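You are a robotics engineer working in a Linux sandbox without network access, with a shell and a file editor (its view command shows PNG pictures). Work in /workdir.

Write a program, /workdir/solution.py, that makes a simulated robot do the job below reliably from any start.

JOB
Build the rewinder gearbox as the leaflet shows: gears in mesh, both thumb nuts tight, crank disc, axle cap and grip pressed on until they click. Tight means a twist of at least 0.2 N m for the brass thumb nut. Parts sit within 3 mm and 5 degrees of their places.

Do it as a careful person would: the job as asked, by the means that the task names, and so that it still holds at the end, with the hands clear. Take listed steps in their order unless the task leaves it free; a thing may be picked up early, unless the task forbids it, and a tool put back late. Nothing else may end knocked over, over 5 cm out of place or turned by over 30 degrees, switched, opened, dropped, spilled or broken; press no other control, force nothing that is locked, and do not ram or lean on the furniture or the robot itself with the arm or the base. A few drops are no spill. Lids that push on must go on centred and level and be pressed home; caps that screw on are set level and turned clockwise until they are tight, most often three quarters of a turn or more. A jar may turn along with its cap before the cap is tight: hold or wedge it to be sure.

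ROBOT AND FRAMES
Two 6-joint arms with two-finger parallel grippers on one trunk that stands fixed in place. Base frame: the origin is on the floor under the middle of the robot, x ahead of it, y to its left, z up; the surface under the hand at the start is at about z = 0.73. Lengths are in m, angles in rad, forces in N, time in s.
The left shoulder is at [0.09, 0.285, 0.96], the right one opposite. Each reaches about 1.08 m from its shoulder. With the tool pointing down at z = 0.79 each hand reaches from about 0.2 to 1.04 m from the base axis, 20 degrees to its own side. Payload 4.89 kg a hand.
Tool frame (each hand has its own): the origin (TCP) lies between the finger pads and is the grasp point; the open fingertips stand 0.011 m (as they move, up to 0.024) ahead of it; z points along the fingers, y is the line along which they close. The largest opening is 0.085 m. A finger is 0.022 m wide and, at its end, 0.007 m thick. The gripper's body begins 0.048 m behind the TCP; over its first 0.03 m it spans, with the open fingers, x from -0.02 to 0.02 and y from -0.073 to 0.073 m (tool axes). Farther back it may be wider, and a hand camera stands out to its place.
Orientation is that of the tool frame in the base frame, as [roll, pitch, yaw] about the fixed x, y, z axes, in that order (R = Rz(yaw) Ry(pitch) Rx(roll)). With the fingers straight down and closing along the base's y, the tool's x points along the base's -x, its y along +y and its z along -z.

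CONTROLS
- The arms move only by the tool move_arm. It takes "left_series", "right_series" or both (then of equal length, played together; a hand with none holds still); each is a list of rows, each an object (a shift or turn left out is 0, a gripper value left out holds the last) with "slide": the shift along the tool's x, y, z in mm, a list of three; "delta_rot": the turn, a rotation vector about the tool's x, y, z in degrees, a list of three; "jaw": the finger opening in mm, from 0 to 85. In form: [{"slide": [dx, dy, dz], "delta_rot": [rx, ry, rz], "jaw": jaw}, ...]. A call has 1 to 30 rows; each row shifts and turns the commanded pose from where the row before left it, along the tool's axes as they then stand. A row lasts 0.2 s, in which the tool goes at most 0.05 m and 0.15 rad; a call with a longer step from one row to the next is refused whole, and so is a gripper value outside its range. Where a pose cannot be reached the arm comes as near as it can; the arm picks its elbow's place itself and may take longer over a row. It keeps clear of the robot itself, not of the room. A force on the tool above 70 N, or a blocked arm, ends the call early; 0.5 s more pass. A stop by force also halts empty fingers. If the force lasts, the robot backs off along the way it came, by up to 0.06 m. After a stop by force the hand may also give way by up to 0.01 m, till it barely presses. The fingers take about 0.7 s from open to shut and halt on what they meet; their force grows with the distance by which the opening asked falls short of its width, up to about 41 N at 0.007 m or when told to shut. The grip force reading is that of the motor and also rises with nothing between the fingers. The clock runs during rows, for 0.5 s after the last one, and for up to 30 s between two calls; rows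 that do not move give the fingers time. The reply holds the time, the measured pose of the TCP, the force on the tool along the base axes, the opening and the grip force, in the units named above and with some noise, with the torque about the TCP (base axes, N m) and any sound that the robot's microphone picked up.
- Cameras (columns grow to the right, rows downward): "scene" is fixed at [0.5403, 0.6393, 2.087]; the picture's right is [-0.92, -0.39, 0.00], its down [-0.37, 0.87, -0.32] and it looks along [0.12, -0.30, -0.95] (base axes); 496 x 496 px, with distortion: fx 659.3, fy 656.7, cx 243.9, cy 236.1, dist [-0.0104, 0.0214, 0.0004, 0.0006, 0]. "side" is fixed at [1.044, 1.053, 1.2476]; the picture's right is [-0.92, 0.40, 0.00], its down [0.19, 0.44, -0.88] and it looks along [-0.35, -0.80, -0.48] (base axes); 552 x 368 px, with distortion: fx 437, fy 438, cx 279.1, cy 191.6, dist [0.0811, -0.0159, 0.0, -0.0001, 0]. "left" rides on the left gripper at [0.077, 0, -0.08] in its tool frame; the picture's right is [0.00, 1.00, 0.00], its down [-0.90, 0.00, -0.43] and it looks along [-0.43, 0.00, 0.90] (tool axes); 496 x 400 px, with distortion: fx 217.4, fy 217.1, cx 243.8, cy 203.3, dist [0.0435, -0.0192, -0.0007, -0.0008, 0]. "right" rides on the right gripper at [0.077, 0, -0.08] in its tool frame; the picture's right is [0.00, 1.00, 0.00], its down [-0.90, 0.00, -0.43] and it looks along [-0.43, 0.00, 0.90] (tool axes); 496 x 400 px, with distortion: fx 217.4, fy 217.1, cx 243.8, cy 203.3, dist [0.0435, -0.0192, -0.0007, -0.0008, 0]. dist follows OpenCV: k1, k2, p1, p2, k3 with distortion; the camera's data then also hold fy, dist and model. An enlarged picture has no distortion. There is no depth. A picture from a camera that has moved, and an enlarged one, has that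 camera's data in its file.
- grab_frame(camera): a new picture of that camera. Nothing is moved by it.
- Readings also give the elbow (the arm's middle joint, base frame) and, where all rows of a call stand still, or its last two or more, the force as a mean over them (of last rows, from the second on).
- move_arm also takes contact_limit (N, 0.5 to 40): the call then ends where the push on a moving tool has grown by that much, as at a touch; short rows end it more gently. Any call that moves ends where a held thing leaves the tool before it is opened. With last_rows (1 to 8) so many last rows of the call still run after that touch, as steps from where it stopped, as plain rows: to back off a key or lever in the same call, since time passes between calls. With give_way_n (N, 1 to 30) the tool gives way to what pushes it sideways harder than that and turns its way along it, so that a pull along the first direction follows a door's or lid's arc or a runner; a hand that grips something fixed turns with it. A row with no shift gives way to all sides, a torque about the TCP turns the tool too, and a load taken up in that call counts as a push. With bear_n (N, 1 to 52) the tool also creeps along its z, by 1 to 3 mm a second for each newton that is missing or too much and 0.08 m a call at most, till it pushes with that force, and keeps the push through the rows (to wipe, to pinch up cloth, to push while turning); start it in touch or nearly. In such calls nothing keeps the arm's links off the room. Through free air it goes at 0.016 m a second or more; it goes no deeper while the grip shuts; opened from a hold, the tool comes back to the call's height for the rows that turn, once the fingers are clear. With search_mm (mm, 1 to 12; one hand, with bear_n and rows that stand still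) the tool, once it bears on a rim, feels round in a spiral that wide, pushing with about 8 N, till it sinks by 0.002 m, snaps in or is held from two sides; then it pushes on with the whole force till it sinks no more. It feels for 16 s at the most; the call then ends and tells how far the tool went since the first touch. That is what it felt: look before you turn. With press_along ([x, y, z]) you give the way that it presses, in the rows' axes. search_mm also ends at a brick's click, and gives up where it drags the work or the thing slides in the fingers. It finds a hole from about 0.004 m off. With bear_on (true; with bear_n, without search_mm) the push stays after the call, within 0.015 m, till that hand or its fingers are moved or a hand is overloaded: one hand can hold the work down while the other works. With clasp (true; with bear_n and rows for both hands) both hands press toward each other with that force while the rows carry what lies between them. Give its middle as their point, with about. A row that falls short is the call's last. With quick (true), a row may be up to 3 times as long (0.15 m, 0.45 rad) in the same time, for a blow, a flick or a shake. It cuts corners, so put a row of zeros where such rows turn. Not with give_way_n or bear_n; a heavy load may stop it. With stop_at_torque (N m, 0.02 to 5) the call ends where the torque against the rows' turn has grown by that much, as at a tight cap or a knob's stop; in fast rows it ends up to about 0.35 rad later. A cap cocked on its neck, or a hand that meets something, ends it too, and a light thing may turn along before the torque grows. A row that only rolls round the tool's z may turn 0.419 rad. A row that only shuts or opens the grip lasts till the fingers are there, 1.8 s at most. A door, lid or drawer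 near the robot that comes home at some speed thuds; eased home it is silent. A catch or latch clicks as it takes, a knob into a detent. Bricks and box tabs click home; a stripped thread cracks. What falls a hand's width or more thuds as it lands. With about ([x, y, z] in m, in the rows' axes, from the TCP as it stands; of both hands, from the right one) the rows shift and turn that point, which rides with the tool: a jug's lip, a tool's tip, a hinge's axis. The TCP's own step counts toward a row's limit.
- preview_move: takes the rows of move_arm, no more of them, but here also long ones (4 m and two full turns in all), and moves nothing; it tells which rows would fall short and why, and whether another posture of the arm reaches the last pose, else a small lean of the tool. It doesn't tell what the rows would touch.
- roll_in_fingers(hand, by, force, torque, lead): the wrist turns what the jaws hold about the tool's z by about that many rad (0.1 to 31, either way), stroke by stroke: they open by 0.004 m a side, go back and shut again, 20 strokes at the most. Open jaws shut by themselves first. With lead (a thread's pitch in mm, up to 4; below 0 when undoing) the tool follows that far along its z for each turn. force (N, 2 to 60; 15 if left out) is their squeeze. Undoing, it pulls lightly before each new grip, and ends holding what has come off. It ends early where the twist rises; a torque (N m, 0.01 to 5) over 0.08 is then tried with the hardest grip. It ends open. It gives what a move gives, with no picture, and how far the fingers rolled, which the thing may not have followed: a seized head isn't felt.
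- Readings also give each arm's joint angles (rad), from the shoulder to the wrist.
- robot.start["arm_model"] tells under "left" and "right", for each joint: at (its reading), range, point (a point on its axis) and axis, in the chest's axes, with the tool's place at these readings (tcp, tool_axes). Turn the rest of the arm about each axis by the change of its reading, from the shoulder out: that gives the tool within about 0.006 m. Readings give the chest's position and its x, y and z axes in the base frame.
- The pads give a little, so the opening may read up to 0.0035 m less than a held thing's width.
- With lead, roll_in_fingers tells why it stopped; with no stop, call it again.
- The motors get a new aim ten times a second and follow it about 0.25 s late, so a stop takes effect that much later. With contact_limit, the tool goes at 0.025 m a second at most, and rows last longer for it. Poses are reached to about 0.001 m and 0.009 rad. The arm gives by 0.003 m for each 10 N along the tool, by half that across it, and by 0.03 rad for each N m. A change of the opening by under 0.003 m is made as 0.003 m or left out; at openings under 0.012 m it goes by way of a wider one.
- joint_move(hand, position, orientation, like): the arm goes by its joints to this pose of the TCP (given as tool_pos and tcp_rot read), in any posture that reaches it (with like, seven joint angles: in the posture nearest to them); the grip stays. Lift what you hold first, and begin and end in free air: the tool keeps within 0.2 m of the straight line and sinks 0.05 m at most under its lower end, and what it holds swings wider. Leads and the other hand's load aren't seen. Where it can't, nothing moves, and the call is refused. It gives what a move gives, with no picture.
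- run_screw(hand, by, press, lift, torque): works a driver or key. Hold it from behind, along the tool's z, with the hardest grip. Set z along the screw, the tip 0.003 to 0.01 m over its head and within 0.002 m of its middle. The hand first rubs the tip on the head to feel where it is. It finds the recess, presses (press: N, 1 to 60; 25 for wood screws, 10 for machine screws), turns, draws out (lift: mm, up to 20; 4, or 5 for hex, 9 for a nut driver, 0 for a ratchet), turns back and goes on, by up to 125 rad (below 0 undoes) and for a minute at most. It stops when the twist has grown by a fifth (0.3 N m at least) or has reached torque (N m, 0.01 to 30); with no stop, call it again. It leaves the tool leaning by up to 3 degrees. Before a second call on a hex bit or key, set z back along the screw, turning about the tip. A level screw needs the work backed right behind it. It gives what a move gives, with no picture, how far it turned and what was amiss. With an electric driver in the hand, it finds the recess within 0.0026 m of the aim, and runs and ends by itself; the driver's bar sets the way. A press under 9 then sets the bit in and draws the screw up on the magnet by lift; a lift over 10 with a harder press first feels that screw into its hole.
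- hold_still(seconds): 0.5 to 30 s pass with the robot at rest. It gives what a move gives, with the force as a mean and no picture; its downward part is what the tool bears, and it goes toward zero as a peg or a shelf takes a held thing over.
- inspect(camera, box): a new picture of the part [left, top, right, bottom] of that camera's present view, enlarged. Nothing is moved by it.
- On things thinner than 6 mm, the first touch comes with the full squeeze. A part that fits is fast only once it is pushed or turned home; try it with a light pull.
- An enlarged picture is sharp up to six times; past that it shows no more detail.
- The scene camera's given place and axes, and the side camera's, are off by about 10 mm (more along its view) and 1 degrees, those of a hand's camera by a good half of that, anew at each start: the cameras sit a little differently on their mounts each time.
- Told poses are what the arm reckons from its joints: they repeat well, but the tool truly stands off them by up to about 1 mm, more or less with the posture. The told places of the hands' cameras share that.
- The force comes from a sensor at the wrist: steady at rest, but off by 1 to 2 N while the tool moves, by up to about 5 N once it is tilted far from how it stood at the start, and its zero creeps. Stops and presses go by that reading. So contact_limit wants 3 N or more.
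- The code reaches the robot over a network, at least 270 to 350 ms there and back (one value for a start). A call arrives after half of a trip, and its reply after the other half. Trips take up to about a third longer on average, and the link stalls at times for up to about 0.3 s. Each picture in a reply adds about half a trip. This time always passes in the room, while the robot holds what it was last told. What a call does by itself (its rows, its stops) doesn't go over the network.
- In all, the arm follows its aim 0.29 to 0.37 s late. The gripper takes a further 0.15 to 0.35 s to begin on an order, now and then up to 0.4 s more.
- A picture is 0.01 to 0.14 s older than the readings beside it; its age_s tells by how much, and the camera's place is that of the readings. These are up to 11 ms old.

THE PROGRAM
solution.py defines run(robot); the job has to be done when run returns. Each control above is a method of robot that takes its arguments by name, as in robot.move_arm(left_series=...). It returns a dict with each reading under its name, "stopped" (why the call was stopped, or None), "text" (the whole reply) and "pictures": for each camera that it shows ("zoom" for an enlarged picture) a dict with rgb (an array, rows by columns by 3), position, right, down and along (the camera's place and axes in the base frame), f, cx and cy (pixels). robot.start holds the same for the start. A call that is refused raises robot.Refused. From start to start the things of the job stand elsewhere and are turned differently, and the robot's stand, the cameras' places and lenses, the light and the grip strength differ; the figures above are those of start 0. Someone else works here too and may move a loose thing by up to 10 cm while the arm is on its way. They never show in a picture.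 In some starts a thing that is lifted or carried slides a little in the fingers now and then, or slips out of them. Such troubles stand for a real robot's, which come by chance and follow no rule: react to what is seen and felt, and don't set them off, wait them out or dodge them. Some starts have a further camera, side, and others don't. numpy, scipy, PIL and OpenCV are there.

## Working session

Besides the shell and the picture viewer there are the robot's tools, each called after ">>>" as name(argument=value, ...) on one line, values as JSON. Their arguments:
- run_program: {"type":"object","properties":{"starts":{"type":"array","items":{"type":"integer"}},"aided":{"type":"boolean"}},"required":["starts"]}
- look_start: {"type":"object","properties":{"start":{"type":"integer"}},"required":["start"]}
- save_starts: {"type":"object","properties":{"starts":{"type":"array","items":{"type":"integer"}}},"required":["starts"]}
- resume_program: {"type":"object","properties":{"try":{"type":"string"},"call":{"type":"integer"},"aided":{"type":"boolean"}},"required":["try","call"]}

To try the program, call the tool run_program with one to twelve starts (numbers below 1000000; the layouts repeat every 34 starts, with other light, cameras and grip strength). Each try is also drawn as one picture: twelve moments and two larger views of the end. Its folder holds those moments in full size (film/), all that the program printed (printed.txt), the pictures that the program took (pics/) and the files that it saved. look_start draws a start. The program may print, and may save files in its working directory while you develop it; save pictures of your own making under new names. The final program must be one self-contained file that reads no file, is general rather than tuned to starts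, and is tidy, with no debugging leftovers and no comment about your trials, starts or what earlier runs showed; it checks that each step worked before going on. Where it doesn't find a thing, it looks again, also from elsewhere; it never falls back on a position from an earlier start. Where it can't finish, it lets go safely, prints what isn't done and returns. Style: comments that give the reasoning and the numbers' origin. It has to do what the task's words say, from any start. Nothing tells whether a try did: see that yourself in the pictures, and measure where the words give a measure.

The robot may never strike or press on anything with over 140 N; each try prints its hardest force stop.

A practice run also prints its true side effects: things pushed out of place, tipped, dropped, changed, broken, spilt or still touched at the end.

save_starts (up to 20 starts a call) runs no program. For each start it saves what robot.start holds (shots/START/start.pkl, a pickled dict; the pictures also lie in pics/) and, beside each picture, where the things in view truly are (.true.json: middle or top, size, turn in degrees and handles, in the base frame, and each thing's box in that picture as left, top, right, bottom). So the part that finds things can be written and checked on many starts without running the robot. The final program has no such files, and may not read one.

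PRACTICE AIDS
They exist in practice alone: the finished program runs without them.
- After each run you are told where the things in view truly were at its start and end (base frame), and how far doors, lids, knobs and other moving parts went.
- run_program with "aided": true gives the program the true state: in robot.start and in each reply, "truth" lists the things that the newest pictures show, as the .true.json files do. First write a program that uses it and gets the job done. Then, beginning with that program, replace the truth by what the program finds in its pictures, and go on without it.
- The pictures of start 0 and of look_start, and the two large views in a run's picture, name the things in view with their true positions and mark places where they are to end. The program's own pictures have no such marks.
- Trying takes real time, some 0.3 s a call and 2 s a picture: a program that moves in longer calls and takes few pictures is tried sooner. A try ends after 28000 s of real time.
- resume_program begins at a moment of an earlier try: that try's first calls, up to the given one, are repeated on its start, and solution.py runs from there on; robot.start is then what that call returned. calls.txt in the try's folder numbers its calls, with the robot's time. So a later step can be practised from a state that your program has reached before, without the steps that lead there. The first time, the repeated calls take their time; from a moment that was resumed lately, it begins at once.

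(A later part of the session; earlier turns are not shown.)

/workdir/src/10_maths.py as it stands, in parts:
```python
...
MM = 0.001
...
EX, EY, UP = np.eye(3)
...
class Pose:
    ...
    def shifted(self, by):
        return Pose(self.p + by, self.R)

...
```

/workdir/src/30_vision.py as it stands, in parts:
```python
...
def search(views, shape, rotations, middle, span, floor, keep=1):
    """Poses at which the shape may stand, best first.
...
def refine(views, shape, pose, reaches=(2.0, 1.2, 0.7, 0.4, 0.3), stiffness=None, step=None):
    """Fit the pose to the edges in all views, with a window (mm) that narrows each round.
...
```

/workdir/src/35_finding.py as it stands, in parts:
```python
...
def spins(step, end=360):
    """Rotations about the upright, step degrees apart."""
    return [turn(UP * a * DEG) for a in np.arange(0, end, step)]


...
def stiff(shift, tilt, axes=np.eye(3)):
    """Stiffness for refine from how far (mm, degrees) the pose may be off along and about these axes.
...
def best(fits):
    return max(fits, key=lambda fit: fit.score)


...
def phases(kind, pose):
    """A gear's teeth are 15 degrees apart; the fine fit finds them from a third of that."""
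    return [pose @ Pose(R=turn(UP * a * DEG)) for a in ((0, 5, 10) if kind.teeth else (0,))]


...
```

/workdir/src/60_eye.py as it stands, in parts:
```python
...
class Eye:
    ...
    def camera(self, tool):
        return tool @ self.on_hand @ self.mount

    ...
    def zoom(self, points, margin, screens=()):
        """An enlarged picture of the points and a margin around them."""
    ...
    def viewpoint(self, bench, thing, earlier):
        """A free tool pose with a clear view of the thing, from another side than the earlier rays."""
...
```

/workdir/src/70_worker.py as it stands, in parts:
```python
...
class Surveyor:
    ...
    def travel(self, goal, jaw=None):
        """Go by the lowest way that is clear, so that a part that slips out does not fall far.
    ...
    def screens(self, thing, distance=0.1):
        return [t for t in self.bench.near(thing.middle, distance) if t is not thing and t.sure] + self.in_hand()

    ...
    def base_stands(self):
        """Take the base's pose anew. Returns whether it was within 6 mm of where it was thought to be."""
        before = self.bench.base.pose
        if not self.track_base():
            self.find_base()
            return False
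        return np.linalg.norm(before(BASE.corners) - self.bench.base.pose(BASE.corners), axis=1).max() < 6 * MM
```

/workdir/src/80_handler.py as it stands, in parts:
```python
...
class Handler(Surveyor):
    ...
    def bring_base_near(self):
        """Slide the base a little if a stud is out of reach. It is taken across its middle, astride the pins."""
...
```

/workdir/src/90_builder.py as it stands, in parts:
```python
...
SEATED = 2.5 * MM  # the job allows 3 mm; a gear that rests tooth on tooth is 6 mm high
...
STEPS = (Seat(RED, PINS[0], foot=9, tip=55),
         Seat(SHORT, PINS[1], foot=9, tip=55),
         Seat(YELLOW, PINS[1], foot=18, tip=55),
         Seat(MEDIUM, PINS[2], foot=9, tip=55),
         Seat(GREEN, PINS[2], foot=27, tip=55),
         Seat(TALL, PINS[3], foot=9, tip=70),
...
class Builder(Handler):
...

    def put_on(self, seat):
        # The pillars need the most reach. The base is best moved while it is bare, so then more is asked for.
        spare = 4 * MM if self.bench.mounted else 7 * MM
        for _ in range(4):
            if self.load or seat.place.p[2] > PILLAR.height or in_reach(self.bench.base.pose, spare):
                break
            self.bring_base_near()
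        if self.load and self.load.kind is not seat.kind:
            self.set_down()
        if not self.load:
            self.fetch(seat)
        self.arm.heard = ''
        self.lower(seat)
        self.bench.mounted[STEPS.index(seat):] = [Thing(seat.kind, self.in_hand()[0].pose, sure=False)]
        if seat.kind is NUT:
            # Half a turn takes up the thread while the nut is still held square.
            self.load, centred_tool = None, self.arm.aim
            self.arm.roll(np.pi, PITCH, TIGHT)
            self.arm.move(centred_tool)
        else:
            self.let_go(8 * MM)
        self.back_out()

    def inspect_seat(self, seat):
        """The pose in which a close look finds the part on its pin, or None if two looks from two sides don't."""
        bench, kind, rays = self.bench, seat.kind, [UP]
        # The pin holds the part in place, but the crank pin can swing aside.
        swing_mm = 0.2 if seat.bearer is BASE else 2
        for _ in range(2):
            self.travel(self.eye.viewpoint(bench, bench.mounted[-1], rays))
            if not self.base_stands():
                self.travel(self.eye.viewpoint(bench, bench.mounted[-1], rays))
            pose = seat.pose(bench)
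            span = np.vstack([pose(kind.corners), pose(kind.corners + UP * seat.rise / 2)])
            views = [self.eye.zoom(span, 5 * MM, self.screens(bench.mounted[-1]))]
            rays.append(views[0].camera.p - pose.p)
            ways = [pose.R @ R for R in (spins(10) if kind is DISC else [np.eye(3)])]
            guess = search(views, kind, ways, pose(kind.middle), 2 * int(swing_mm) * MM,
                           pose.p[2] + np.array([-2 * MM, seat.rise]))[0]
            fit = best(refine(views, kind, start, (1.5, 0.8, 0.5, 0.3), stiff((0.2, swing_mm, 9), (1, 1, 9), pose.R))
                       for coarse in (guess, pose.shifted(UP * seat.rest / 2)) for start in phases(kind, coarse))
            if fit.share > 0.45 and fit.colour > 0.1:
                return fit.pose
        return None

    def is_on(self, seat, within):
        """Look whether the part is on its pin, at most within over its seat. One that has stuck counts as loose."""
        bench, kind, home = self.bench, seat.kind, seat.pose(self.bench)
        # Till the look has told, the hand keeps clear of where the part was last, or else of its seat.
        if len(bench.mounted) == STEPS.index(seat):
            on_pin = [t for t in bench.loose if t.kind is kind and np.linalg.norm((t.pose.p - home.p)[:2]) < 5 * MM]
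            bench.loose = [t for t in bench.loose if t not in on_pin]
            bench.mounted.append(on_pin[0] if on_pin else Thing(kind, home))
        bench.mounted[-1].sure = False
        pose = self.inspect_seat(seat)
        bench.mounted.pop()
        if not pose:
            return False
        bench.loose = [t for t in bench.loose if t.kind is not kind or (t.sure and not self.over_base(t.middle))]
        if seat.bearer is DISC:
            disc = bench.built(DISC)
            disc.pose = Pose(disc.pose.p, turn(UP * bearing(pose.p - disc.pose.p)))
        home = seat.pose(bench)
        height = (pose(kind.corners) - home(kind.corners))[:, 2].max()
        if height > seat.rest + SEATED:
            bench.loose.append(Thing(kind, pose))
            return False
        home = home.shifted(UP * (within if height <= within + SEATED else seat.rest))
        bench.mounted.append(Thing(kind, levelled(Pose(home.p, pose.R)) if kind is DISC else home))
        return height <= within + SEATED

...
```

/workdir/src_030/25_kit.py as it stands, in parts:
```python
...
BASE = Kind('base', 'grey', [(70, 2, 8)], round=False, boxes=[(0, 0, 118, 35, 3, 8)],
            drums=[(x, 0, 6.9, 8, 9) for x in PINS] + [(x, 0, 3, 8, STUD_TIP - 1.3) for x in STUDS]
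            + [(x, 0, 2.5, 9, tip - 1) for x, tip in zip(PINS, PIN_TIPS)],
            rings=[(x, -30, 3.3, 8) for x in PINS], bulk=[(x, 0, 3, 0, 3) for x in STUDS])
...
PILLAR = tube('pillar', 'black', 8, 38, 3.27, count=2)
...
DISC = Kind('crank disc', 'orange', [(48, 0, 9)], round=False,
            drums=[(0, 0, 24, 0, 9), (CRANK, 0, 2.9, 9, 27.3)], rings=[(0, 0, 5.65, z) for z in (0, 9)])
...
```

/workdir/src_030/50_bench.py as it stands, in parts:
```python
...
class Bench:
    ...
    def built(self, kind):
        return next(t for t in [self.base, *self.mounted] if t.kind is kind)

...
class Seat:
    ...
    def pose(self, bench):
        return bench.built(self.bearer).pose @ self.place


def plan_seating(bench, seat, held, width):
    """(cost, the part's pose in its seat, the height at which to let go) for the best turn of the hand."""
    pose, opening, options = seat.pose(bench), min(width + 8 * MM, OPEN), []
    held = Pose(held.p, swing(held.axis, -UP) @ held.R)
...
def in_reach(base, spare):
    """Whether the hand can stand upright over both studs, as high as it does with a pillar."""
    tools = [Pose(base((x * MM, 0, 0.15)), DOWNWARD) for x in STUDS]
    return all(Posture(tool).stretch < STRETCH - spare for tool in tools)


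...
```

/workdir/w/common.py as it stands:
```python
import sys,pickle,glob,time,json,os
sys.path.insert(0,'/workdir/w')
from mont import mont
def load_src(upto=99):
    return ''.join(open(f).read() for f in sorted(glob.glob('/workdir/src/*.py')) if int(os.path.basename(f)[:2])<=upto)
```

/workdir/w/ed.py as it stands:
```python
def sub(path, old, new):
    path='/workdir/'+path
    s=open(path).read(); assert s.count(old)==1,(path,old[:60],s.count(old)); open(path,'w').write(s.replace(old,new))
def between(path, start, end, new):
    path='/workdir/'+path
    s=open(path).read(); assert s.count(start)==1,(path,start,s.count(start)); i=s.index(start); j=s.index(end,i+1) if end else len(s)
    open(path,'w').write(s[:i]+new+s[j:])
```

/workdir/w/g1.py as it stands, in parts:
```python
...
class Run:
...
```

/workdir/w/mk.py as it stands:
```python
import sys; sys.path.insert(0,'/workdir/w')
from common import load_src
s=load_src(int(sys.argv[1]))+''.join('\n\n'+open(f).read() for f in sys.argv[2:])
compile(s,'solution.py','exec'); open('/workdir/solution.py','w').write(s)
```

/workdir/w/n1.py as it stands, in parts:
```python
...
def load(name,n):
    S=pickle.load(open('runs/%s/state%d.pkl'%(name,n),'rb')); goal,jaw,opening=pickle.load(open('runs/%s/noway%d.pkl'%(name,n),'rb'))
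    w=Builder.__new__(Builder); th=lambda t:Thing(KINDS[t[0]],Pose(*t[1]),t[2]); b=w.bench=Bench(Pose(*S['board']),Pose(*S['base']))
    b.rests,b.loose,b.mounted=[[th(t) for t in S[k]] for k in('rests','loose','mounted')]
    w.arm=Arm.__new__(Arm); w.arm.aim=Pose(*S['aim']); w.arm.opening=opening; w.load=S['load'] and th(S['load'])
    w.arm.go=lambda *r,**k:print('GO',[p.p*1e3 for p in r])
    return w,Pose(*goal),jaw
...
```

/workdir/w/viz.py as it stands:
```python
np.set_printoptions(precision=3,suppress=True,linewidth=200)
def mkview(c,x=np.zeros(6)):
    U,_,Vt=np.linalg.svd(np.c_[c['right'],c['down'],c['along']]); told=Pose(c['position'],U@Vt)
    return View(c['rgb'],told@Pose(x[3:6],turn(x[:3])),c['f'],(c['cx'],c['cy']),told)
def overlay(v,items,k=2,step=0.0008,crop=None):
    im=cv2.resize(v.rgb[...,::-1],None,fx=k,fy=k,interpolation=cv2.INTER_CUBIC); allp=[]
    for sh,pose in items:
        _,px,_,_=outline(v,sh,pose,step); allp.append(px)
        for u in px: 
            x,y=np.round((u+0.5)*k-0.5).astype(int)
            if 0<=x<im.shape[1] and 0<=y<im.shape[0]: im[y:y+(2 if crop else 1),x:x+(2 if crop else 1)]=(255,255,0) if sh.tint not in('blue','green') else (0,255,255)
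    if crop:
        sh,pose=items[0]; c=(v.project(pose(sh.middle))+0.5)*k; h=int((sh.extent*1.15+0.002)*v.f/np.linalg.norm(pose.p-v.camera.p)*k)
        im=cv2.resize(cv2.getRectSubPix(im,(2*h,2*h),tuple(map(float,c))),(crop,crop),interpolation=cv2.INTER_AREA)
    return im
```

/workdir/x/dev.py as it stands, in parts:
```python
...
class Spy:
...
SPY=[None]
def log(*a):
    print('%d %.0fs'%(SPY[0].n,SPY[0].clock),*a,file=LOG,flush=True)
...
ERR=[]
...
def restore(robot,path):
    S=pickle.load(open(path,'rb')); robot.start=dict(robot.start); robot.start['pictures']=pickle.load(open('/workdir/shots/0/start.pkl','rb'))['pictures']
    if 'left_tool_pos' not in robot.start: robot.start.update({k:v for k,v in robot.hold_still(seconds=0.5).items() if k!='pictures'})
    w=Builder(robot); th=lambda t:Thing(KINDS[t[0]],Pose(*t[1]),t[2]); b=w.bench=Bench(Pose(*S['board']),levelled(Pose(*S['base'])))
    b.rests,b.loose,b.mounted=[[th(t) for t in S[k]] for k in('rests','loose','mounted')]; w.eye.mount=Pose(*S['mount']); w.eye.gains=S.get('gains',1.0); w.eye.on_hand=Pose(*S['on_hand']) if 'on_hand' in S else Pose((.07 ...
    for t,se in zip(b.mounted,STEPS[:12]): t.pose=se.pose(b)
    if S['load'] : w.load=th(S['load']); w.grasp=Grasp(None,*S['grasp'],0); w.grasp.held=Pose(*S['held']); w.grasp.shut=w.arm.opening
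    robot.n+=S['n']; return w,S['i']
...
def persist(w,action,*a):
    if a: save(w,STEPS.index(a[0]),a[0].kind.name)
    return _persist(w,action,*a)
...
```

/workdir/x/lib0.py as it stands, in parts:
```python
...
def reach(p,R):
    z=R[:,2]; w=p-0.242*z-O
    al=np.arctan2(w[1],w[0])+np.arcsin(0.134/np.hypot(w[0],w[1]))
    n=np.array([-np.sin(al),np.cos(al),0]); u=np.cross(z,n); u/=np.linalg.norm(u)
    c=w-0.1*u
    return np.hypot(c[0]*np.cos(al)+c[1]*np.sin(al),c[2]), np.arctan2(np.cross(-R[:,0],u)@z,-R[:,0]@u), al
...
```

```bash
cd /workdir && cat > /tmp/e.py <<'E'
from ed import *
sub('src/90_builder.py',"""    def put_on(self, seat):
        # The pillars need the most reach. The base is best moved while it is bare, so then more is asked for.
        spare = 4 * MM if self.bench.mounted else 7 * MM
        for _ in range(4):
            if self.load or seat.place.p[2] > PILLAR.height or in_reach(self.bench.base.pose, spare):
                break
            self.bring_base_near()
""","""    def base_too_far(self):
        \"\"\"The pillars need the most reach. The base is best moved while it is bare, so then 3 mm more are asked for.\"\"\"
        mounted = self.bench.mounted
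        return (sum(t.kind is PILLAR for t in mounted) < PILLAR.count
                and not in_reach(self.bench.base.pose, 4 * MM if mounted else 7 * MM))

    def put_on(self, seat):
        for _ in range(4):
            if not self.load and self.base_too_far():
                self.bring_base_near()
""")
between('src/90_builder.py',"    def inspect_seat(self, seat):","    def is_on(self, seat, within):",'''    def inspect_seat(self, seat):
        """The pose in which a close look finds the part on its pin, or None if two looks from two sides don't.

        One view tells a height to about 2 mm, so a part that seems to have stuck is fitted to both.
        """
        bench, kind, rays, seen_in, found = self.bench, seat.kind, [UP], [], None
        # The pin holds the part in place, but the crank pin can swing aside.
        swing_mm = 0.2 if seat.bearer is BASE else 2
        for _ in range(2):
            self.travel(self.eye.viewpoint(bench, bench.mounted[-1], rays))
            if not self.base_stands():
                self.travel(self.eye.viewpoint(bench, bench.mounted[-1], rays))
                seen_in, found = [], None
            pose = seat.pose(bench)
            span = np.vstack([pose(kind.corners), pose(kind.corners + UP * seat.rise / 2)])
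            views = seen_in + [self.eye.zoom(span, 5 * MM, self.screens(bench.mounted[-1]))]
            rays.append(views[-1].camera.p - pose.p)
            ways = [pose.R @ R for R in (spins(10) if kind is DISC else [np.eye(3)])]
            guess = search(views, kind, ways, pose(kind.middle), 2 * int(swing_mm) * MM,
                           pose.p[2] + np.array([-2 * MM, seat.rise]))[0]
            fit = best(refine(views, kind, start, (1.5, 0.8, 0.5, 0.3), stiff((0.2, swing_mm, 9), (1, 1, 9), pose.R))
                       for coarse in (guess, pose.shifted(UP * seat.rest / 2)) for start in phases(kind, coarse))
            if fit.share > 0.45 and fit.colour > 0.1:
                seen_in, found = views, fit.pose
                if seat.height(bench, found) <= seat.rest + SEATED:
                    break
        return found

''')
sub('src/90_builder.py',"""        home = seat.pose(bench)
        height = (pose(kind.corners) - home(kind.corners))[:, 2].max()
""","""        home, height = seat.pose(bench), seat.height(bench, pose)
""")
sub('src/50_bench.py',"""        return bench.built(self.bearer).pose @ self.place
""","""        return bench.built(self.bearer).pose @ self.place

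    def height(self, bench, pose):
        \"\"\"How far the part at pose stands over its seat, at its highest.\"\"\"
        return (pose(self.kind.corners) - self.pose(bench)(self.kind.corners))[:, 2].max()
""")
E
cat w/ed.py; PYTHONPATH=w python3 /tmp/e.py; sed -n '/def base_too_far/,/def reach_over/p' src/90_builder.py; grep -n "^[0-9]* " runs/033_start83/calls.txt | sed -n 330,336p
```

```text
def sub(path, old, new):
    path='/workdir/'+path
    s=open(path).read(); assert s.count(old)==1,(path,old[:60],s.count(old)); open(path,'w').write(s.replace(old,new))
def between(path, start, end, new):
    path='/workdir/'+path
    s=open(path).read(); assert s.count(start)==1,(path,start,s.count(start)); i=s.index(start); j=s.index(end,i+1) if end else len(s)
    open(path,'w').write(s[:i]+new+s[j:])
    def base_too_far(self):
        """The pillars need the most reach. The base is best moved while it is bare, so then 3 mm more are asked for."""
        mounted = self.bench.mounted
        return (sum(t.kind is PILLAR for t in mounted) < PILLAR.count
                and not in_reach(self.bench.base.pose, 4 * MM if mounted else 7 * MM))

    def put_on(self, seat):
        for _ in range(4):
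            if not self.load and self.base_too_far():
                self.bring_base_near()
        if self.load and self.load.kind is not seat.kind:
            self.set_down()
        if not self.load:
            self.fetch(seat)
        self.arm.heard = ''
        self.lower(seat)
        self.bench.mounted[STEPS.index(seat):] = [Thing(seat.kind, self.in_hand()[0].pose, sure=False)]
        if seat.kind is NUT:
            # Half a turn takes up the thread while the nut is still held square.
            self.load, centred_tool = None, self.arm.aim
            self.arm.roll(np.pi, PITCH, TIGHT)
            self.arm.move(centred_tool)
        else:
            self.let_go(8 * MM)
        self.back_out()

    def inspect_seat(self, seat):
        """The pose in which a close look finds the part on its pin, or None if two looks from two sides don't.

        One view tells a height to about 2 mm, so a part that seems to have stuck is fitted to both.
        """
        bench, kind, rays, seen_in, found = self.bench, seat.kind, [UP], [], None
        # The pin holds the part in place, but the crank pin can swing aside.
        swing_mm = 0.2 if seat.bearer is BASE else 2
        for _ in range(2):
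            self.travel(self.eye.viewpoint(bench, bench.mounted[-1], rays))
            if not self.base_stands():
                self.travel(self.eye.viewpoint(bench, bench.mounted[-1], rays))
                seen_in, found = [], None
            pose = seat.pose(bench)
            span = np.vstack([pose(kind.corners), pose(kind.corners + UP * seat.rise / 2)])
            views = seen_in + [self.eye.zoom(span, 5 * MM, self.screens(bench.mounted[-1]))]
            rays.append(views[-1].camera.p - pose.p)
            ways = [pose.R @ R for R in (spins(10) if kind is DISC else [np.eye(3)])]
            guess = search(views, kind, ways, pose(kind.middle), 2 * int(swing_mm) * MM,
                           pose.p[2] + np.array([-2 * MM, seat.rise]))[0]
            fit = best(refine(views, kind, start, (1.5, 0.8, 0.5, 0.3), stiff((0.2, swing_mm, 9), (1, 1, 9), pose.R))
                       for coarse in (guess, pose.shifted(UP * seat.rest / 2)) for start in phases(kind, coarse))
            if fit.share > 0.45 and fit.colour > 0.1:
                seen_in, found = views, fit.pose
                if seat.height(bench, found) <= seat.rest + SEATED:
                    break
        return found

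    def is_on(self, seat, within):
        """Look whether the part is on its pin, at most within over its seat. One that has stuck counts as loose."""
        bench, kind, home = self.bench, seat.kind, seat.pose(self.bench)
        # Till the look has told, the hand keeps clear of where the part was last, or else of its seat.
        if len(bench.mounted) == STEPS.index(seat):
            on_pin = [t for t in bench.loose if t.kind is kind and np.linalg.norm((t.pose.p - home.p)[:2]) < 5 * MM]
            bench.loose = [t for t in bench.loose if t not in on_pin]
            bench.mounted.append(on_pin[0] if on_pin else Thing(kind, home))
        bench.mounted[-1].sure = False
        pose = self.inspect_seat(seat)
        bench.mounted.pop()
        if not pose:
            return False
        bench.loose = [t for t in bench.loose if t.kind is not kind or (t.sure and not self.over_base(t.middle))]
        if seat.bearer is DISC:
            disc = bench.built(DISC)
            disc.pose = Pose(disc.pose.p, turn(UP * bearing(pose.p - disc.pose.p)))
        home, height = seat.pose(bench), seat.height(bench, pose)
        if height > seat.rest + SEATED:
            bench.loose.append(Thing(kind, pose))
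            return False
        home = home.shifted(UP * (within if height <= within + SEATED else seat.rest))
        bench.mounted.append(Thing(kind, levelled(Pose(home.p, pose.R)) if kind is DISC else home))
        return height <= within + SEATED

    def reach_over(self, seat, height, opening, gap):
330:330 659.5 s inspect
331:331 660.0 s inspect
332:332 660.6 s inspect
333:333 662.6 s move_arm
334:334 662.9 s inspect
335:335 666.2 s move_arm
336:336 668.0 s move_arm
```

```bash
cd /workdir && ls -t x | head -8; for f in $(ls -t x | grep -v dev.py | head -4); do echo "== $f"; head -30 x/$f; done
```

```text
dev.py
r1.py
p2.py
p1.py
p0.py
r2.py
e4.py
e3.py
== r1.py
_run=run
_step=Builder.step
def step(w,seat):
    if NEG and not w.setbacks: w.inspect_seat(seat); log('NEGATIVE')
    return _step(w,seat)
Builder.step=step
NEG=False
def run(robot):
    robot=SPY[0]=Spy(robot)
    try: _run(robot)
    except Exception as e:
        log(traceback.format_exc()); print(repr(e))
    log('END'); print(ERR)

_travel=Surveyor.travel
def travel(w,goal,jaw=None):
    try: return _travel(w,goal,jaw)
    except Trouble as e:
        if 'no clear' in str(e): save(w,-1,'noway'); pickle.dump((pk(goal),jaw,w.arm.opening),open('noway%d.pkl'%SPY[0].n,'wb'))
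        raise
Surveyor.travel=travel
== p2.py
def run(robot):
    robot=SPY[0]=Spy(robot); robot.start=dict(robot.start)
    if 'left_tool_pos' not in robot.start: robot.start.update({k:v for k,v in robot.hold_still(seconds=0.5).items() if k!='pictures'})
    arm=Arm(robot,'left'); arm.rest()
    def s(tag):
        T=robot.r.inspect(camera='left',box=[0,0,496,400]).get('truth'); T=T['things'] if isinstance(T,dict) else T
        print(tag,arm.pose.p*1e3,arm.force,arm.moment,(arm.stopped or '')[24:70],[(t['centre'][2],t['size'][2],t['yaw']) for t in T if 'bridge' in t['name']])
    s('start')
    for k in range(2):
        arm.play([arm.aim @ Pose(R=turn(UP*a*DEG)) for a in (0,0,.5,1,.5,0,-.5,-1,-.5,0,0)],bear_n=5); s('wiggle')
== p1.py
def run(robot):
    robot=SPY[0]=Spy(robot); w,i=restore(robot,'/workdir/runs/021_start13/state387.pkl'); arm=w.arm
    try:
        arm.rest(); tool=arm.aim; st(w,'open')
        T=robot.truth; log(type(T), [t for t in (T['things'] if isinstance(T,dict) else T) if 'nut' in t['name']][:1], list(T) if isinstance(T,dict) else '')
        for tq in (0.3,0.4,0.4,0.5,0.5,0.7):
            arm.roll(3,1.0,tq); arm.move(tool); w.eye.zoom(arm.aim.p,0.03); st(w,'rolled %.1f'%tq)
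        arm.set_jaw(0)
        for k in range(10):
            arm.play([arm.aim@Pose(R=turn(UP*3*DEG))]); m=arm.moment[2]; w.eye.zoom(arm.aim.p,0.03); st(w,'twist %.2f'%m)
        arm.set_jaw(0.037); arm.set_jaw(0)
        for k in range(10):
            arm.play([arm.aim@Pose(R=turn(-UP*3*DEG))]); m=arm.moment[2]; w.eye.zoom(arm.aim.p,0.03); st(w,'undo %.2f'%m)
    except Exception: log(traceback.format_exc())
== p0.py
def tr(w,names):
    T=w.robot.truth; T=T['things'] if isinstance(T,dict) else T
    return ' '.join('%s %s %d'%(t['name'][-5:],np.round(w.bench.base.pose.local(t['centre'])*1e3).astype(int),t['yaw']) for t in T or [] if any(n in t['name'] for n in names) and w.over_base(np.array(t['centre'])))
def st(w,tag,names=('nut','base')):
    arm=w.arm; log(tag,'tcp',w.bench.base.pose.local(arm.pose.p)*1e3,'head %.0f'%(tilt_and_heading(arm.pose.R)[1]/DEG),'F',arm.force,'M',arm.moment,'w %.1f'%(arm.opening*1e3),tr(w,names))
```

```bash
cd /workdir && cat x/r2.py; cat > x/r3.py <<'E'
def run(robot):
    robot=SPY[0]=Spy(robot); w,i=restore(robot,STATE)
    try:
        for k in range(i,i+COUNT):
            t=w.persist(w.step,STEPS[k]); print(STEPS[k].kind.name,t,w.setbacks)
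            if t: break
    except Exception as e:
        log(traceback.format_exc()); print(repr(e))
    log('END'); print(ERR)
E
echo "STATE='/workdir/runs/033_start83/state332.pkl'; COUNT=1" > x/cfg.py; python3 w/mk.py 90 x/dev.py x/r3.py x/cfg.py
```

```text
def run(robot):
    robot=SPY[0]=Spy(robot); w=Builder(robot); w.survey(); log('survey',w.bench.base.pose.p*1e3)
```

>>> resume_program(try="033_start83", call=332)

```text
start 83: the program ran to its end; ended at 706 s after 25 calls; force stops 0; side effects: none; picture: runs/034_start83/film.png
truly, at the start (base frame, m): gearbox base middle [0.73, 0.401, 0.777], turned -135.0 degrees; train gear middle [0.907, 0.586, 0.76], turned 22.0 degrees; short gear spacer middle [0.618, 0.579, 0.734], turned 160.0 degrees; train gear middle [0.846, 0.395, 0.755], turned -12.0 degrees; medium gear spacer middle [0.73, 0.593, 0.751], turned 9.0 degrees; train gear middle [1.007, 0.633, 0.747], turned -148.0 degrees; tall gear spacer middle [0.802, 0.564, 0.755], turned 49.0 degrees; train gear middle [0.742, 0.717, 0.743], turned 17.0 degrees; gearbox pillar middle [0.736, 0.301, 0.761], turned -50.0 degrees; gearbox pillar middle [0.621, 0.185, 0.761], turned -135.0 degrees; gearbox bridge middle [0.639, 0.472, 0.754], turned -135.0 degrees; brass thumb nut middle [0.589, 0.282, 0.748], turned 144.0 degrees; brass thumb nut middle [0.425, 0.217, 0.748], turned -148.0 degrees; crank disc middle [0.481, 0.17, 0.756], turned -31.0 degrees; axle cap middle [0.627, 0.224, 0.749], turned -128.0 degrees; crank grip middle [0.537, 0.28, 0.748], turned 0.0 degrees
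truly, at the end (base frame, m): gearbox base middle [0.729, 0.4, 0.777], turned -135.0 degrees; train gear middle [0.766, 0.436, 0.769], turned 57.0 degrees; short gear spacer middle [0.741, 0.412, 0.755], turned 171.0 degrees; train gear middle [0.741, 0.412, 0.773], turned 22.0 degrees; medium gear spacer middle [0.716, 0.388, 0.76], turned 25.0 degrees; train gear middle [0.716, 0.388, 0.777], turned 156.0 degrees; tall gear spacer middle [0.692, 0.363, 0.764], turned 78.0 degrees; train gear middle [0.692, 0.363, 0.791], turned 31.0 degrees; gearbox pillar middle [0.655, 0.326, 0.769], turned -6.0 degrees; gearbox pillar middle [0.803, 0.472, 0.769], turned -75.0 degrees; gearbox bridge middle [0.728, 0.4, 0.791], turned -135.0 degrees; brass thumb nut middle [0.589, 0.282, 0.748], turned 144.0 degrees; brass thumb nut middle [0.425, 0.217, 0.748], turned -148.0 degrees; crank disc middle [0.481, 0.17, 0.756], turned -31.0 degrees; axle cap middle [0.627, 0.224, 0.749], turned -128.0 degrees; crank grip middle [0.537, 0.28, 0.749], turned -1.0 degrees
bridge None 0
[]
```

```bash
cd /workdir && cut -c1-160 runs/034_start83/log.txt; echo "STATE='/workdir/runs/033_start79/state355.pkl'; COUNT=1" > x/cfg.py; python3 w/mk.py 90 x/dev.py x/r3.py x/cfg.py
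```

```text
332 661s === STEP 9 bridge state332
335 666s   feel 39.9 left 0.0 dF [ 0.   0.1 -0.2]
337 670s pick bridge True 0.89 shift [ 0.41  0.13 -0.06] tilt 0 lean 0 w 28.0/28.0 [ 0.06 -0.   19.96]
341 673s   base True 0.82 3 [-0.36  0.11 -0.62] [0.   0.02 0.09]
342 673s   load 0.78 [ 0.14 -0.02 20.01] axis [-0.13 -0.01] at [ 0.59  0.05 86.8 ] yaw -0.48
344 676s   load 0.80 [ 0.13 -0.   20.  ] axis [-0.11 -0.02] at [ 0.03  0.38 82.99] yaw 0.00
346 678s   load 0.83 [ 0.12 -0.01 20.  ] axis [-0.1  -0.02] at [ 0.03  0.21 79.09] yaw 0.02
348 682s   feel 29.5 left 15.3 dF [-0.5 -0.4 -0.5]
349 696s    ~ move_arm {'bear_n': 5, 'search_mm': 4} stopped in row 2 (left hand): it sank and bears again, or is held from two sides; the commanded pose is now
349 696s lift 0 lower bridge 0.4
351 700s   feel 35.9 left 0.0 dF [ 0.   0.5 -0.6]
356 704s   base True 0.50 3 [ 0.75  0.64 -0.61] [-0.06  0.04 -0.09]
357 704s seat bridge True 0.72/0.86 [ 0.03 -0.11  0.96] tilt 0.1
357 704s END
```

>>> resume_program(try="033_start79", call=355)

```text
start 79: the program ran to its end; ended at 1204 s after 218 calls; force stops 0; side effects: none; picture: runs/035_start79/film.png
truly, at the start (base frame, m): gearbox base middle [0.742, 0.34, 0.777], turned 33.0 degrees; train gear middle [1.031, 0.556, 0.754], turned -2.0 degrees; short gear spacer middle [0.81, 0.626, 0.746], turned 32.0 degrees; train gear middle [0.906, 0.354, 0.755], turned -139.0 degrees; medium gear spacer middle [0.676, 0.56, 0.737], turned 52.0 degrees; train gear middle [0.973, 0.479, 0.75], turned 167.0 degrees; tall gear spacer middle [0.653, 0.563, 0.743], turned -117.0 degrees; train gear middle [0.764, 0.673, 0.743], turned 40.0 degrees; gearbox pillar middle [0.844, 0.298, 0.761], turned 141.0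 degrees; gearbox pillar middle [0.665, 0.059, 0.749], turned -158.0 degrees; gearbox bridge middle [0.639, 0.401, 0.754], turned -135.0 degrees; brass thumb nut middle [0.519, 0.41, 0.737], turned -53.0 degrees; brass thumb nut middle [0.503, 0.273, 0.748], turned -13.0 degrees; crank disc middle [0.511, 0.1, 0.756], turned -25.0 degrees; axle cap middle [0.463, 0.065, 0.737], turned 87.0 degrees; crank grip middle [0.525, 0.186, 0.748], turned -14.0 degrees
truly, at the end (base frame, m): gearbox base middle [0.74, 0.342, 0.777], turned 33.0 degrees; train gear middle [0.696, 0.313, 0.769], turned -89.0 degrees; short gear spacer middle [0.726, 0.332, 0.755], turned 37.0 degrees; train gear middle [0.725, 0.332, 0.773], turned -113.0 degrees; medium gear spacer middle [0.754, 0.351, 0.76], turned 88.0 degrees; train gear middle [0.754, 0.351, 0.777], turned -176.0 degrees; tall gear spacer middle [0.783, 0.37, 0.764], turned -114.0 degrees; train gear middle [0.783, 0.37, 0.791], turned 43.0 degrees; gearbox pillar middle [0.827, 0.398, 0.769], turned 174.0 degrees; gearbox pillar middle [0.653, 0.285, 0.769], turned -126.0 degrees; gearbox bridge middle [0.74, 0.342, 0.791], turned 33.0 degrees; brass thumb nut middle [0.519, 0.41, 0.737], turned -53.0 degrees; brass thumb nut middle [0.504, 0.273, 0.748], turned -13.0 degrees; crank disc middle [0.512, 0.1, 0.756], turned -25.0 degrees; axle cap middle [0.463, 0.065, 0.737], turned 87.0 degrees; crank grip middle [0.527, 0.185, 0.749], turned -31.0 degrees
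bridge None 3
['the bridge is not on its seat', 'the bridge is not on its seat', 'the bridge is not on its seat']
```

```bash
cd /workdir; cut -c1-170 runs/035_start79/log.txt; ls runs/035_start79/ov | tr '\n' ' '
```

```text
355 754s === STEP 9 bridge state355
359 766s   feel 40.0 left 0.0 dF [-0.4 -1.  -0.2]
361 770s pick bridge True 0.79 shift [0.45 0.24 0.17] tilt 0 lean 0 w 28.0/28.2 [-0.09 -0.   20.22]
365 776s   base True 0.63 3 [ 0.21  0.16 -0.11] [0.   0.01 0.06]
366 776s   load 0.72 [-0.39 -0.07 19.97] axis [-0.08  0.07] at [ 0.33  0.08 87.16] yaw -0.21
368 780s   load 0.74 [-0.47 -0.12 19.91] axis [-0.05  0.05] at [-0.15 -0.71 82.92] yaw 0.28
370 782s   load 0.73 [-0.47 -0.07 19.91] axis [-0.08  0.05] at [ 0.68  0.28 80.05] yaw -0.21
372 788s   feel 29.5 left 7.9 dF [-0.1  0.6  1.1]
375 811s    ~ move_arm {'bear_n': 8, 'search_mm': 1.5} None ['the left tool went since the first touch: [-0.0003, -0.0002, -0.0004]']
376 828s    ~ move_arm {'bear_n': 8, 'search_mm': 1.5} None ['the left tool went since the first touch: [0.0001, 0.0, -0.0001]']
377 831s lift 0 lower bridge 2.2
379 836s   feel 34.8 left 0.0 dF [-0.6 -0.1  0.5]
384 839s   base True 0.52 3 [ 0.16 -0.36 -0.37] [ 0.04  0.   -0.59]
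389 844s   base True 0.57 3 [ 0.1  -0.47 -0.12] [ 0.    0.02 -0.02]
390 844s seat bridge True 0.76/0.77 [-0.06  0.08  2.05] tilt 0.7
390 844s TROUBLE in step the bridge is not on its seat
392 850s recovered, load False
396 852s   base True 0.55 3 [ 0.05  0.08 -0.07] [-0.   -0.01  0.03]
401 856s   base True 0.55 3 [ 0.02 -0.02 -1.01] [ 0.02  0.02 -0.02]
402 856s seat bridge True 0.73/0.73 [-0.06  0.08  3.16] tilt 0.7
405 864s   feel 40.1 left 0.0 dF [ 0.8 -0.1  0. ]
407 869s   feel 34.1 left 0.0 dF [ 1.1 -1.6 -1.6]
407 869s pick bridge True 0.74 shift [-0.72 -0.61  0.23] tilt 1 lean 0 w 28.0/28.2 [ 0.2  -0.   20.95]
411 870s   base True 0.59 3 [-0.54  0.49  0.78] [ 0.    0.03 -0.06]
412 870s   load 0.71 [-0.16 -0.06 20.68] axis [0.51 0.04] at [ 1.11 -0.9  87.55] yaw -0.03
414 874s   load 0.73 [-0.14 -0.1  20.69] axis [0.51 0.03] at [ 0.58  0.08 82.25] yaw -0.06
416 876s   load 0.74 [-0.14 -0.07 20.7 ] axis [0.49 0.05] at [-0.19  0.52 79.22] yaw 0.46
418 882s   feel 29.5 left 3.1 dF [-0.2  0.6  2.3]
421 905s    ~ move_arm {'bear_n': 8, 'search_mm': 1.5} None ['the left tool went since the first touch: [0.0004, 0.0004, -0.0005]']
422 921s    ~ move_arm {'bear_n': 8, 'search_mm': 1.5} stopped in row 2 (left hand): it sank and bears again, or is held from two sides; the commanded pose is now the mea
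423 924s lift 0 lower bridge 1.7
425 929s   feel 34.4 left 0.0 dF [-0.1 -0.6 -0.8]
430 932s   base True 0.56 3 [ 0.71  0.35 -0.86] [0.01 0.02 0.03]
435 937s   base False 0.34 3 [ 0.   -1.63  0.49] [ 0.02 -0.04  0.51]
439 941s   base True 0.48 3 [0.81 0.41 0.91] [-0.   -0.   -0.15]
441 946s seat bridge True 0.75/0.77 [-0.09 -0.05  2.47] tilt 1.2
441 946s TROUBLE in step the bridge is not on its seat
443 950s recovered, load False
447 953s   base False 0.38 3 [-0.78 -1.71  0.17] [ 0.01 -0.02  0.21]
451 957s   base True 0.55 3 [-0.19 -0.2   0.45] [ 0.01 -0.01  0.02]
457 964s   base False 0.44 3 [-1.24 -1.13  0.54] [ 0.01 -0.06  0.63]
461 968s   base True 0.55 3 [0.07 0.27 0.24] [0.01 0.05 0.04]
463 971s seat bridge True 0.85/0.79 [-0.08 -0.04  1.85] tilt 1.1
466 978s   feel 40.0 left 0.0 dF [-0.7 -0.2  0.2]
468 982s   feel 35.5 left 0.0 dF [-0.1  1.  -0.9]
468 982s pick bridge True 0.78 shift [-0.72 -0.88  0.19] tilt 1 lean 0 w 28.0/28.2 [ 0.15 -0.   20.46]
472 983s   base True 0.65 3 [-0.74 -0.06  0.12] [0.   0.02 0.06]
473 983s   load 0.72 [ 0.26  0.04 20.57] axis [0.7  0.04] at [ 0.56  0.74 86.38] yaw -0.11
475 987s   load 0.70 [ 0.24  0.05 20.55] axis [0.62 0.03] at [-0.45  0.01 83.46] yaw 0.38
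477 989s   load 0.70 [ 0.17  0.03 20.5 ] axis [0.68 0.03] at [-0.46 -0.04 79.21] yaw -0.13
479 995s   feel 29.5 left 3.5 dF [0.3 0.3 0.8]
482 1018s    ~ move_arm {'bear_n': 8, 'search_mm': 1.5} None ['the left tool went since the first touch: [0.0002, 0.0001, -0.0003]']
483 1036s    ~ move_arm {'bear_n': 8, 'search_mm': 1.5} None ['the left tool went since the first touch: [-0.0001, 0.0, -0.0001]']
483 1036s lift 0 lower bridge 1.4
485 1040s   feel 34.6 left 0.0 dF [ 0.8  0.1 -1. ]
490 1044s   base True 0.51 3 [-0.18 -0.41 -0.42] [ 0.04  0.01 -0.68]
494 1048s   base False 0.39 2 [ 0.37 -1.43  0.28] [ 0.01 -0.03 -0.05]
498 1052s   base True 0.53 3 [0.01 0.14 0.18] [-0.01 -0.04 -0.11]
500 1056s seat bridge True 0.91/0.80 [-0.01  0.01  2.16] tilt 0.4
500 1056s TROUBLE in step the bridge is not on its seat
502 1060s recovered, load False
506 1061s   base False 0.40 3 [-0.22 -1.35  0.49] [ 0.01 -0.05  0.83]
510 1066s   base True 0.55 3 [ 0.64 -0.11 -0.2 ] [0.01 0.   0.01]
516 1072s   base False 0.42 3 [-0.7  -1.18  0.59] [ 0.02 -0.05  0.64]
520 1076s   base True 0.56 3 [0.53 0.07 0.32] [ 0.01  0.03 -0.03]
522 1080s seat bridge True 0.83/0.80 [-0.07 -0.03  1.63] tilt 0.9
525 1086s   feel 40.1 left 0.0 dF [0.2 0.1 0.5]
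527 1090s   feel 35.7 left 0.0 dF [-0.3  0.4 -0.9]
527 1090s pick bridge True 0.79 shift [-0.31 -0.62  0.29] tilt 1 lean 0 w 28.0/28.2 [ 0.5  -0.   20.37]
532 1093s   base True 0.66 3 [-0.93 -0.03  0.04] [-0.    0.01  0.12]
533 1093s   load 0.70 [ 0.45 -0.02 20.35] axis [0.51 0.01] at [ 1.01 -0.14 86.71] yaw 0.27
535 1097s   load 0.69 [ 0.39 -0.   20.31] axis [0.52 0.02] at [-0.33 -0.01 82.53] yaw -0.27
537 1099s   load 0.70 [ 0.4  -0.02 20.31] axis [0.49 0.02] at [-0.16 -0.12 79.47] yaw 0.20
539 1104s   feel 29.5 left 13.5 dF [ 0.2  0.7 -0.8]
542 1127s    ~ move_arm {'bear_n': 8, 'search_mm': 1.5} None ['the left tool went since the first touch: [0.0005, 0.0004, -0.0004]']
543 1144s    ~ move_arm {'bear_n': 8, 'search_mm': 1.5} None ['the left tool went since the first touch: [0.0, 0.0, -0.0001]']
544 1147s lift 0 lower bridge 4.6
545 1150s   feel 32.4 left 0.0 dF [ 0.1  0.  -5. ]
550 1153s   base True 0.66 3 [ 0.22 -0.15  0.1 ] [-0.    0.02  1.95]
551 1153s   load 0.68 [ 0.53 -0.   23.5 ] axis [-0.11  0.02] at [-0.39  0.12 83.92] yaw -3.29
553 1157s   load 0.69 [ 0.56 -0.04 23.21] axis [-0.29  0.04] at [ 0.16  0.74 83.11] yaw -0.23
555 1159s   load 0.67 [ 0.55 -0.05 23.28] axis [-0.25  0.06] at [-0.5   0.07 79.12] yaw 0.31
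557 1164s   feel 29.5 left 6.6 dF [-0.2  0.8 -1. ]
560 1188s    ~ move_arm {'bear_n': 8, 'search_mm': 1.5} None ['the left tool went since the first touch: [0.0004, 0.0002, -0.0005]']
560 1188s lift 0 lower bridge 1.3
562 1193s   feel 32.0 left 0.0 dF [-0.2  0.  -0.1]
567 1196s   base True 0.51 3 [ 0.45 -0.15 -0.34] [ 0.01  0.02 -0.09]
572 1201s   base True 0.56 3 [ 0.27 -0.58 -0.14] [-0.    0.02  0.04]
573 1201s seat bridge True 0.74/0.84 [-0.02  0.19  1.87] tilt 0.6
573 1201s END
0361_pick.jpg 0365_base.jpg 0366_load.jpg 0368_load.jpg 0370_load.jpg 0384_base.jpg 0389_base.jpg 0390_seat.jpg 0396_base.jpg 0401_base.jpg 0402_seat.jpg 0407_pick.jpg 0411_base.jpg 0412_load.jpg 0414_load.jpg 0416_load.jpg 0430_base.jpg 0435_base.jpg 0439_base.jpg 0441_seat.jpg 0447_base.jpg 0451_base.jpg 0457_base.jpg 0461_base.jpg 0463_seat.jpg 0468_pick.jpg 0472_base.jpg 0473_load.jpg 0475_load.jpg 0477_load.jpg 0490_base.jpg 0494_base.jpg 0498_base.jpg 0500_seat.jpg 0506_base.jpg 0510_base.jpg 0516_base.jpg 0520_base.jpg 0522_seat.jpg 0527_pick.jpg 0532_base.jpg 0533_load.jpg 0535_load.jpg 0537_load.jpg 0550_base.jpg 0551_load.jpg 0553_load.jpg 0555_load.jpg 0567_base.jpg 0572_base.jpg 0573_seat.jpg 
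```

```bash
cd /workdir && grep -E "lower|seat |mount" runs/033_start79/log.txt | cut -c1-120; sed -n '1,3p;386,392p' runs/035_start79/calls.txt; cat > x/p3.py <<'E'
def run(robot):
    T=robot.inspect(camera='scene',box=[0,0,496,496]).get('truth'); T=T['things'] if isinstance(T,dict) else T
    for t in T:
        if any(k in t['name'] for k in ('bridge','base','pillar','train')): print({k:v for k,v in t.items() if k in ('name','centre','size','yaw','tilt','top')})
    print([t for t in T if 'bridge' in t['name']])
E
python3 w/mk.py 90 x/p3.py
```

```text
45 70s mount True guess [739.45 357.67 742.  ] 33 got [741.6  340.4  742.04]
136 327s lift 0 lower red gear 0.7
143 334s seat red gear True 0.56/0.99 [-0.16 -0.05  0.14] tilt 0.4
161 368s lift 6 lower short spacer -1.0
168 376s seat short spacer True 0.94/0.54 [ 0.06  0.05 -0.74] tilt 0.2
185 422s lift 0 lower yellow gear 1.6
192 429s seat yellow gear True 0.51/0.97 [ 0.14  0.02 -0.07] tilt 0.8
222 509s lift 16 lower medium spacer -3.3
229 517s seat medium spacer True 0.84/0.29 [ 0.06  0.09 -0.25] tilt 0.3
259 584s lift 0 lower green gear 2.3
266 591s seat green gear True 0.48/0.96 [ 0.1  -0.04  0.25] tilt 1.1
283 628s lift 18 lower tall spacer -15.9
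289 637s seat tall spacer True 0.86/0.37 [0.25 0.15 0.67] tilt 0.5
305 668s lift 0 lower blue gear 2.4
312 673s seat blue gear True 0.57/0.99 [0.14 0.08 0.84] tilt 0.8
328 705s lift 0 lower pillar 2.1
335 713s seat pillar True 0.85/0.81 [-0.02 -0.28  0.39] tilt 0.5
350 745s lift 0 lower pillar 1.3
355 753s seat pillar True 0.88/0.89 [0.3  0.01 0.51] tilt 0.5
376 828s lift 0 lower bridge 1.1
384 836s seat bridge True 0.70/0.75 [-0.02  0.17  2.81] tilt 0.8
396 852s seat bridge True 0.70/0.73 [-0.09 -0.05  2.97] tilt 1.2
416 917s lift 0 lower bridge 1.3
456 965s seat bridge True 0.85/0.78 [ 0.05 -0.02  1.18] tilt 0.2
475 991s seat thumb nut False 0.06/0.00 [-0.   -0.01 -0.37] tilt 0.1
495 1033s lift 0 lower thumb nut 0.5
503 1052s seat thumb nut True 0.81/0.87 [-0.09 -0.07  5.59] tilt 0.8
534 1229s seat thumb nut True 0.83/0.90 [-0.07  0.02  0.12] tilt 0.9
597 1363s lift 0 lower thumb nut 0.1
604 1386s seat thumb nut True 0.74/0.88 [0.   0.26 5.64] tilt 0.6
633 1564s seat thumb nut True 0.83/0.89 [ 0.02  0.18 -0.06] tilt 1.0
650 1595s lift 0 lower crank disc -1.7
657 1601s seat crank disc True 0.78/0.90 [0.16 0.   1.19] tilt 0.5
686 1656s lift 0 lower axle cap 0.9
693 1662s seat axle cap True 0.69/0.98 [0.02 0.15 2.05] tilt 0.1
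735 1750s lift 0 lower grip 0.6
741 1756s seat grip True 0.77/0.75 [-0.05  0.22  2.09] tilt 0.1
1 3.8 s move_arm
2 6.5 s move_arm
3 6.9 s inspect
386 844.1 s move_arm
387 844.5 s inspect
388 845.1 s inspect
389 845.6 s inspect
390 846.3 s inspect
391 848.5 s hold_still
392 850.0 s move_arm
```

>>> resume_program(try="035_start79", call=390, aided=true)

```text
start 79: the program ran to its end; ended at 847 s after 1 calls; force stops 0; side effects: none; picture: runs/036_start79/film.png
truly, at the start (base frame, m): gearbox base middle [0.742, 0.34, 0.777], turned 33.0 degrees; train gear middle [1.031, 0.556, 0.754], turned -2.0 degrees; short gear spacer middle [0.81, 0.626, 0.746], turned 32.0 degrees; train gear middle [0.906, 0.354, 0.755], turned -139.0 degrees; medium gear spacer middle [0.676, 0.56, 0.737], turned 52.0 degrees; train gear middle [0.973, 0.479, 0.75], turned 167.0 degrees; tall gear spacer middle [0.653, 0.563, 0.743], turned -117.0 degrees; train gear middle [0.764, 0.673, 0.743], turned 40.0 degrees; gearbox pillar middle [0.844, 0.298, 0.761], turned 141.0 degrees; gearbox pillar middle [0.665, 0.059, 0.749], turned -158.0 degrees; gearbox bridge middle [0.639, 0.401, 0.754], turned -135.0 degrees; brass thumb nut middle [0.519, 0.41, 0.737], turned -53.0 degrees; brass thumb nut middle [0.503, 0.273, 0.748], turned -13.0 degrees; crank disc middle [0.511, 0.1, 0.756], turned -25.0 degrees; axle cap middle [0.463, 0.065, 0.737], turned 87.0 degrees; crank grip middle [0.525, 0.186, 0.748], turned -14.0 degrees
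truly, at the end (base frame, m): gearbox base middle [0.739, 0.342, 0.777], turned 32.0 degrees; train gear middle [0.695, 0.314, 0.769], turned -89.0 degrees; train gear middle [0.724, 0.332, 0.773], turned -114.0 degrees; train gear middle [0.753, 0.351, 0.777], turned -177.0 degrees; train gear middle [0.783, 0.369, 0.791], turned 42.0 degrees; gearbox pillar middle [0.827, 0.397, 0.769], turned 174.0 degrees; gearbox pillar middle [0.651, 0.286, 0.769], turned -127.0 degrees; gearbox bridge middle [0.738, 0.341, 0.791], turned 32.0 degrees; brass thumb nut middle [0.519, 0.41, 0.737], turned -53.0 degrees; brass thumb nut middle [0.504, 0.273, 0.748], turned -13.0 degrees; crank disc middle [0.511, 0.1, 0.756], turned -25.0 degrees; axle cap middle [0.463, 0.065, 0.737], turned 87.0 degrees; crank grip middle [0.527, 0.185, 0.749], turned -31.0 degrees; beige work board middle [0.716, 0.344, 0.74], turned -135.0 degrees; gearbox leaflet middle [0.903, 0.157, 0.863], turned -135.0 degrees; orange cloth middle [1.021, 0.769, 0.748], its own corners [[1.113, 0.711, 0.731], [1.041, 0.791, 0.731], [0.925, 0.767, 0.744], [1.09, 0.779, 0.732]], 25% lying open
{'name': 'gearbox base', 'centre': [0.739, 0.342, 0.777], 'size': [0.236, 0.07, 0.07], 'yaw': 32.0, 'tilt': 0}
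{'name': 'train gear', 'centre': [0.695, 0.314, 0.769], 'size': [0.051, 0.051, 0.036], 'yaw': -89.0, 'tilt': 0}
{'name': 'train gear', 'centre': [0.724, 0.332, 0.773], 'size': [0.051, 0.051, 0.027], 'yaw': -114.0, 'tilt': 0}
{'name': 'train gear', 'centre': [0.753, 0.351, 0.777], 'size': [0.051, 0.051, 0.017], 'yaw': -177.0, 'tilt': 0}
{'name': 'train gear', 'centre': [0.783, 0.369, 0.791], 'size': [0.051, 0.051, 0.027], 'yaw': 42.0, 'tilt': 0}
{'name': 'gearbox pillar', 'centre': [0.827, 0.397, 0.769], 'size': [0.016, 0.016, 0.038], 'yaw': 174.0, 'tilt': 0}
{'name': 'gearbox pillar', 'centre': [0.651, 0.286, 0.769], 'size': [0.016, 0.016, 0.038], 'yaw': -127.0, 'tilt': 0}
{'name': 'gearbox bridge', 'centre': [0.738, 0.341, 0.791], 'size': [0.232, 0.028, 0.006], 'yaw': 32.0, 'tilt': 0}
[{'name': 'gearbox bridge', 'centre': [0.738, 0.341, 0.791], 'size': [0.232, 0.028, 0.006], 'yaw': 32.0, 'tilt': 0, 'foot_top_z': [0.788, 0.794]}]
```

```bash
cd /workdir && python3 - <<'E'
import sys; sys.path.insert(0,'/workdir/w')
from g1 import *
for name in sorted(glob.glob('runs/033_start*')):
    r=Run(os.path.basename(name)); zs=[]
    for n in r.states:
        S=pickle.load(open(r.d+'/state%d.pkl'%n,'rb'))
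        if S['i']>=0: zs.append(S['base'][0][2]*1e3-742)
    print(name[-7:],np.array(zs).round(1))
a=cv2.imread('runs/035_start79/ov/0390_seat.jpg'); cv2.imwrite('/tmp/m.png',cv2.resize(a,None,fx=1.8,fy=1.8,interpolation=cv2.INTER_CUBIC))
E
```

```text
start35 [-0.2  0.5  0.8  0.6  0.5  0.5  0.7  0.6 -0.5  0.5  0.4  0.2 -0.  -0.6 -0.3]
start47 [-1.6 -2.3 -1.6 -0.9 -1.2 -0.8 -1.  -1.4 -1.7 -0.8 -0.6 -1.8 -1.3 -1.9 -2. ]
start70 [-1.2 -0.5 -0.8 -1.  -2.4 -2.4 -2.3 -2.5 -2.  -1.8 -1.1 -0.2 -0.  -0.5 -0.9]
start71 [-0.8 -0.2  0.2  0.   0.3 -1.   0.5  0.2 -0.6  0.1 -0.7 -0.6 -0.2 -0.1 -1.1]
start74 [-1.2 -0.7 -0.4 -0.4 -1.2 -1.  -0.2 -0.1 -0.9 -0.4 -0.6 -1.4 -0.1 -1.  -1. ]
start77 [-0.3  0.4 -1.1  0.1  0.1  0.6  0.4  1.  -0.6  0.5  0.5  0.6  0.5  0.1  0.1]
start79 [ 0.   0.3  0.6 -0.5 -1.3 -1.4 -1.3 -1.3 -1.1 -1.2 -0.7  0.5  1.2  0.8  1. ]
start82 [-1.  -0.6 -0.3 -0.4 -1.2 -1.2 -0.1 -0.2 -1.7 -0.4 -0.3 -0.7 -0.9 -0.8 -0.8]
start83 [-0.5  0.1  0.1  0.  -0.8 -1.2  0.3  0.4 -0.4  0.  -1.7 -0.1  0.2 -0.6 -0.5]
start84 [-0.5  0.1  0.6  0.4  0.5 -0.6 -0.1  0.1 -1.5  0.1  0.2  0.2  0.2 -0.2 -0.5]
start88 [-0.3 -0.2  0.2 -0.4 -0.9 -0.7 -0.7 -0.7 -1.  -1.  -0.8 -0.2 -0.1 -0.7 -0.9]
start91 [-0.5 -0.   0.1  0.8  0.5  0.3 -0.8  0.2  0.4 -0.7 -0.4 -0.6 -1.2 -0.  -0.6]
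```

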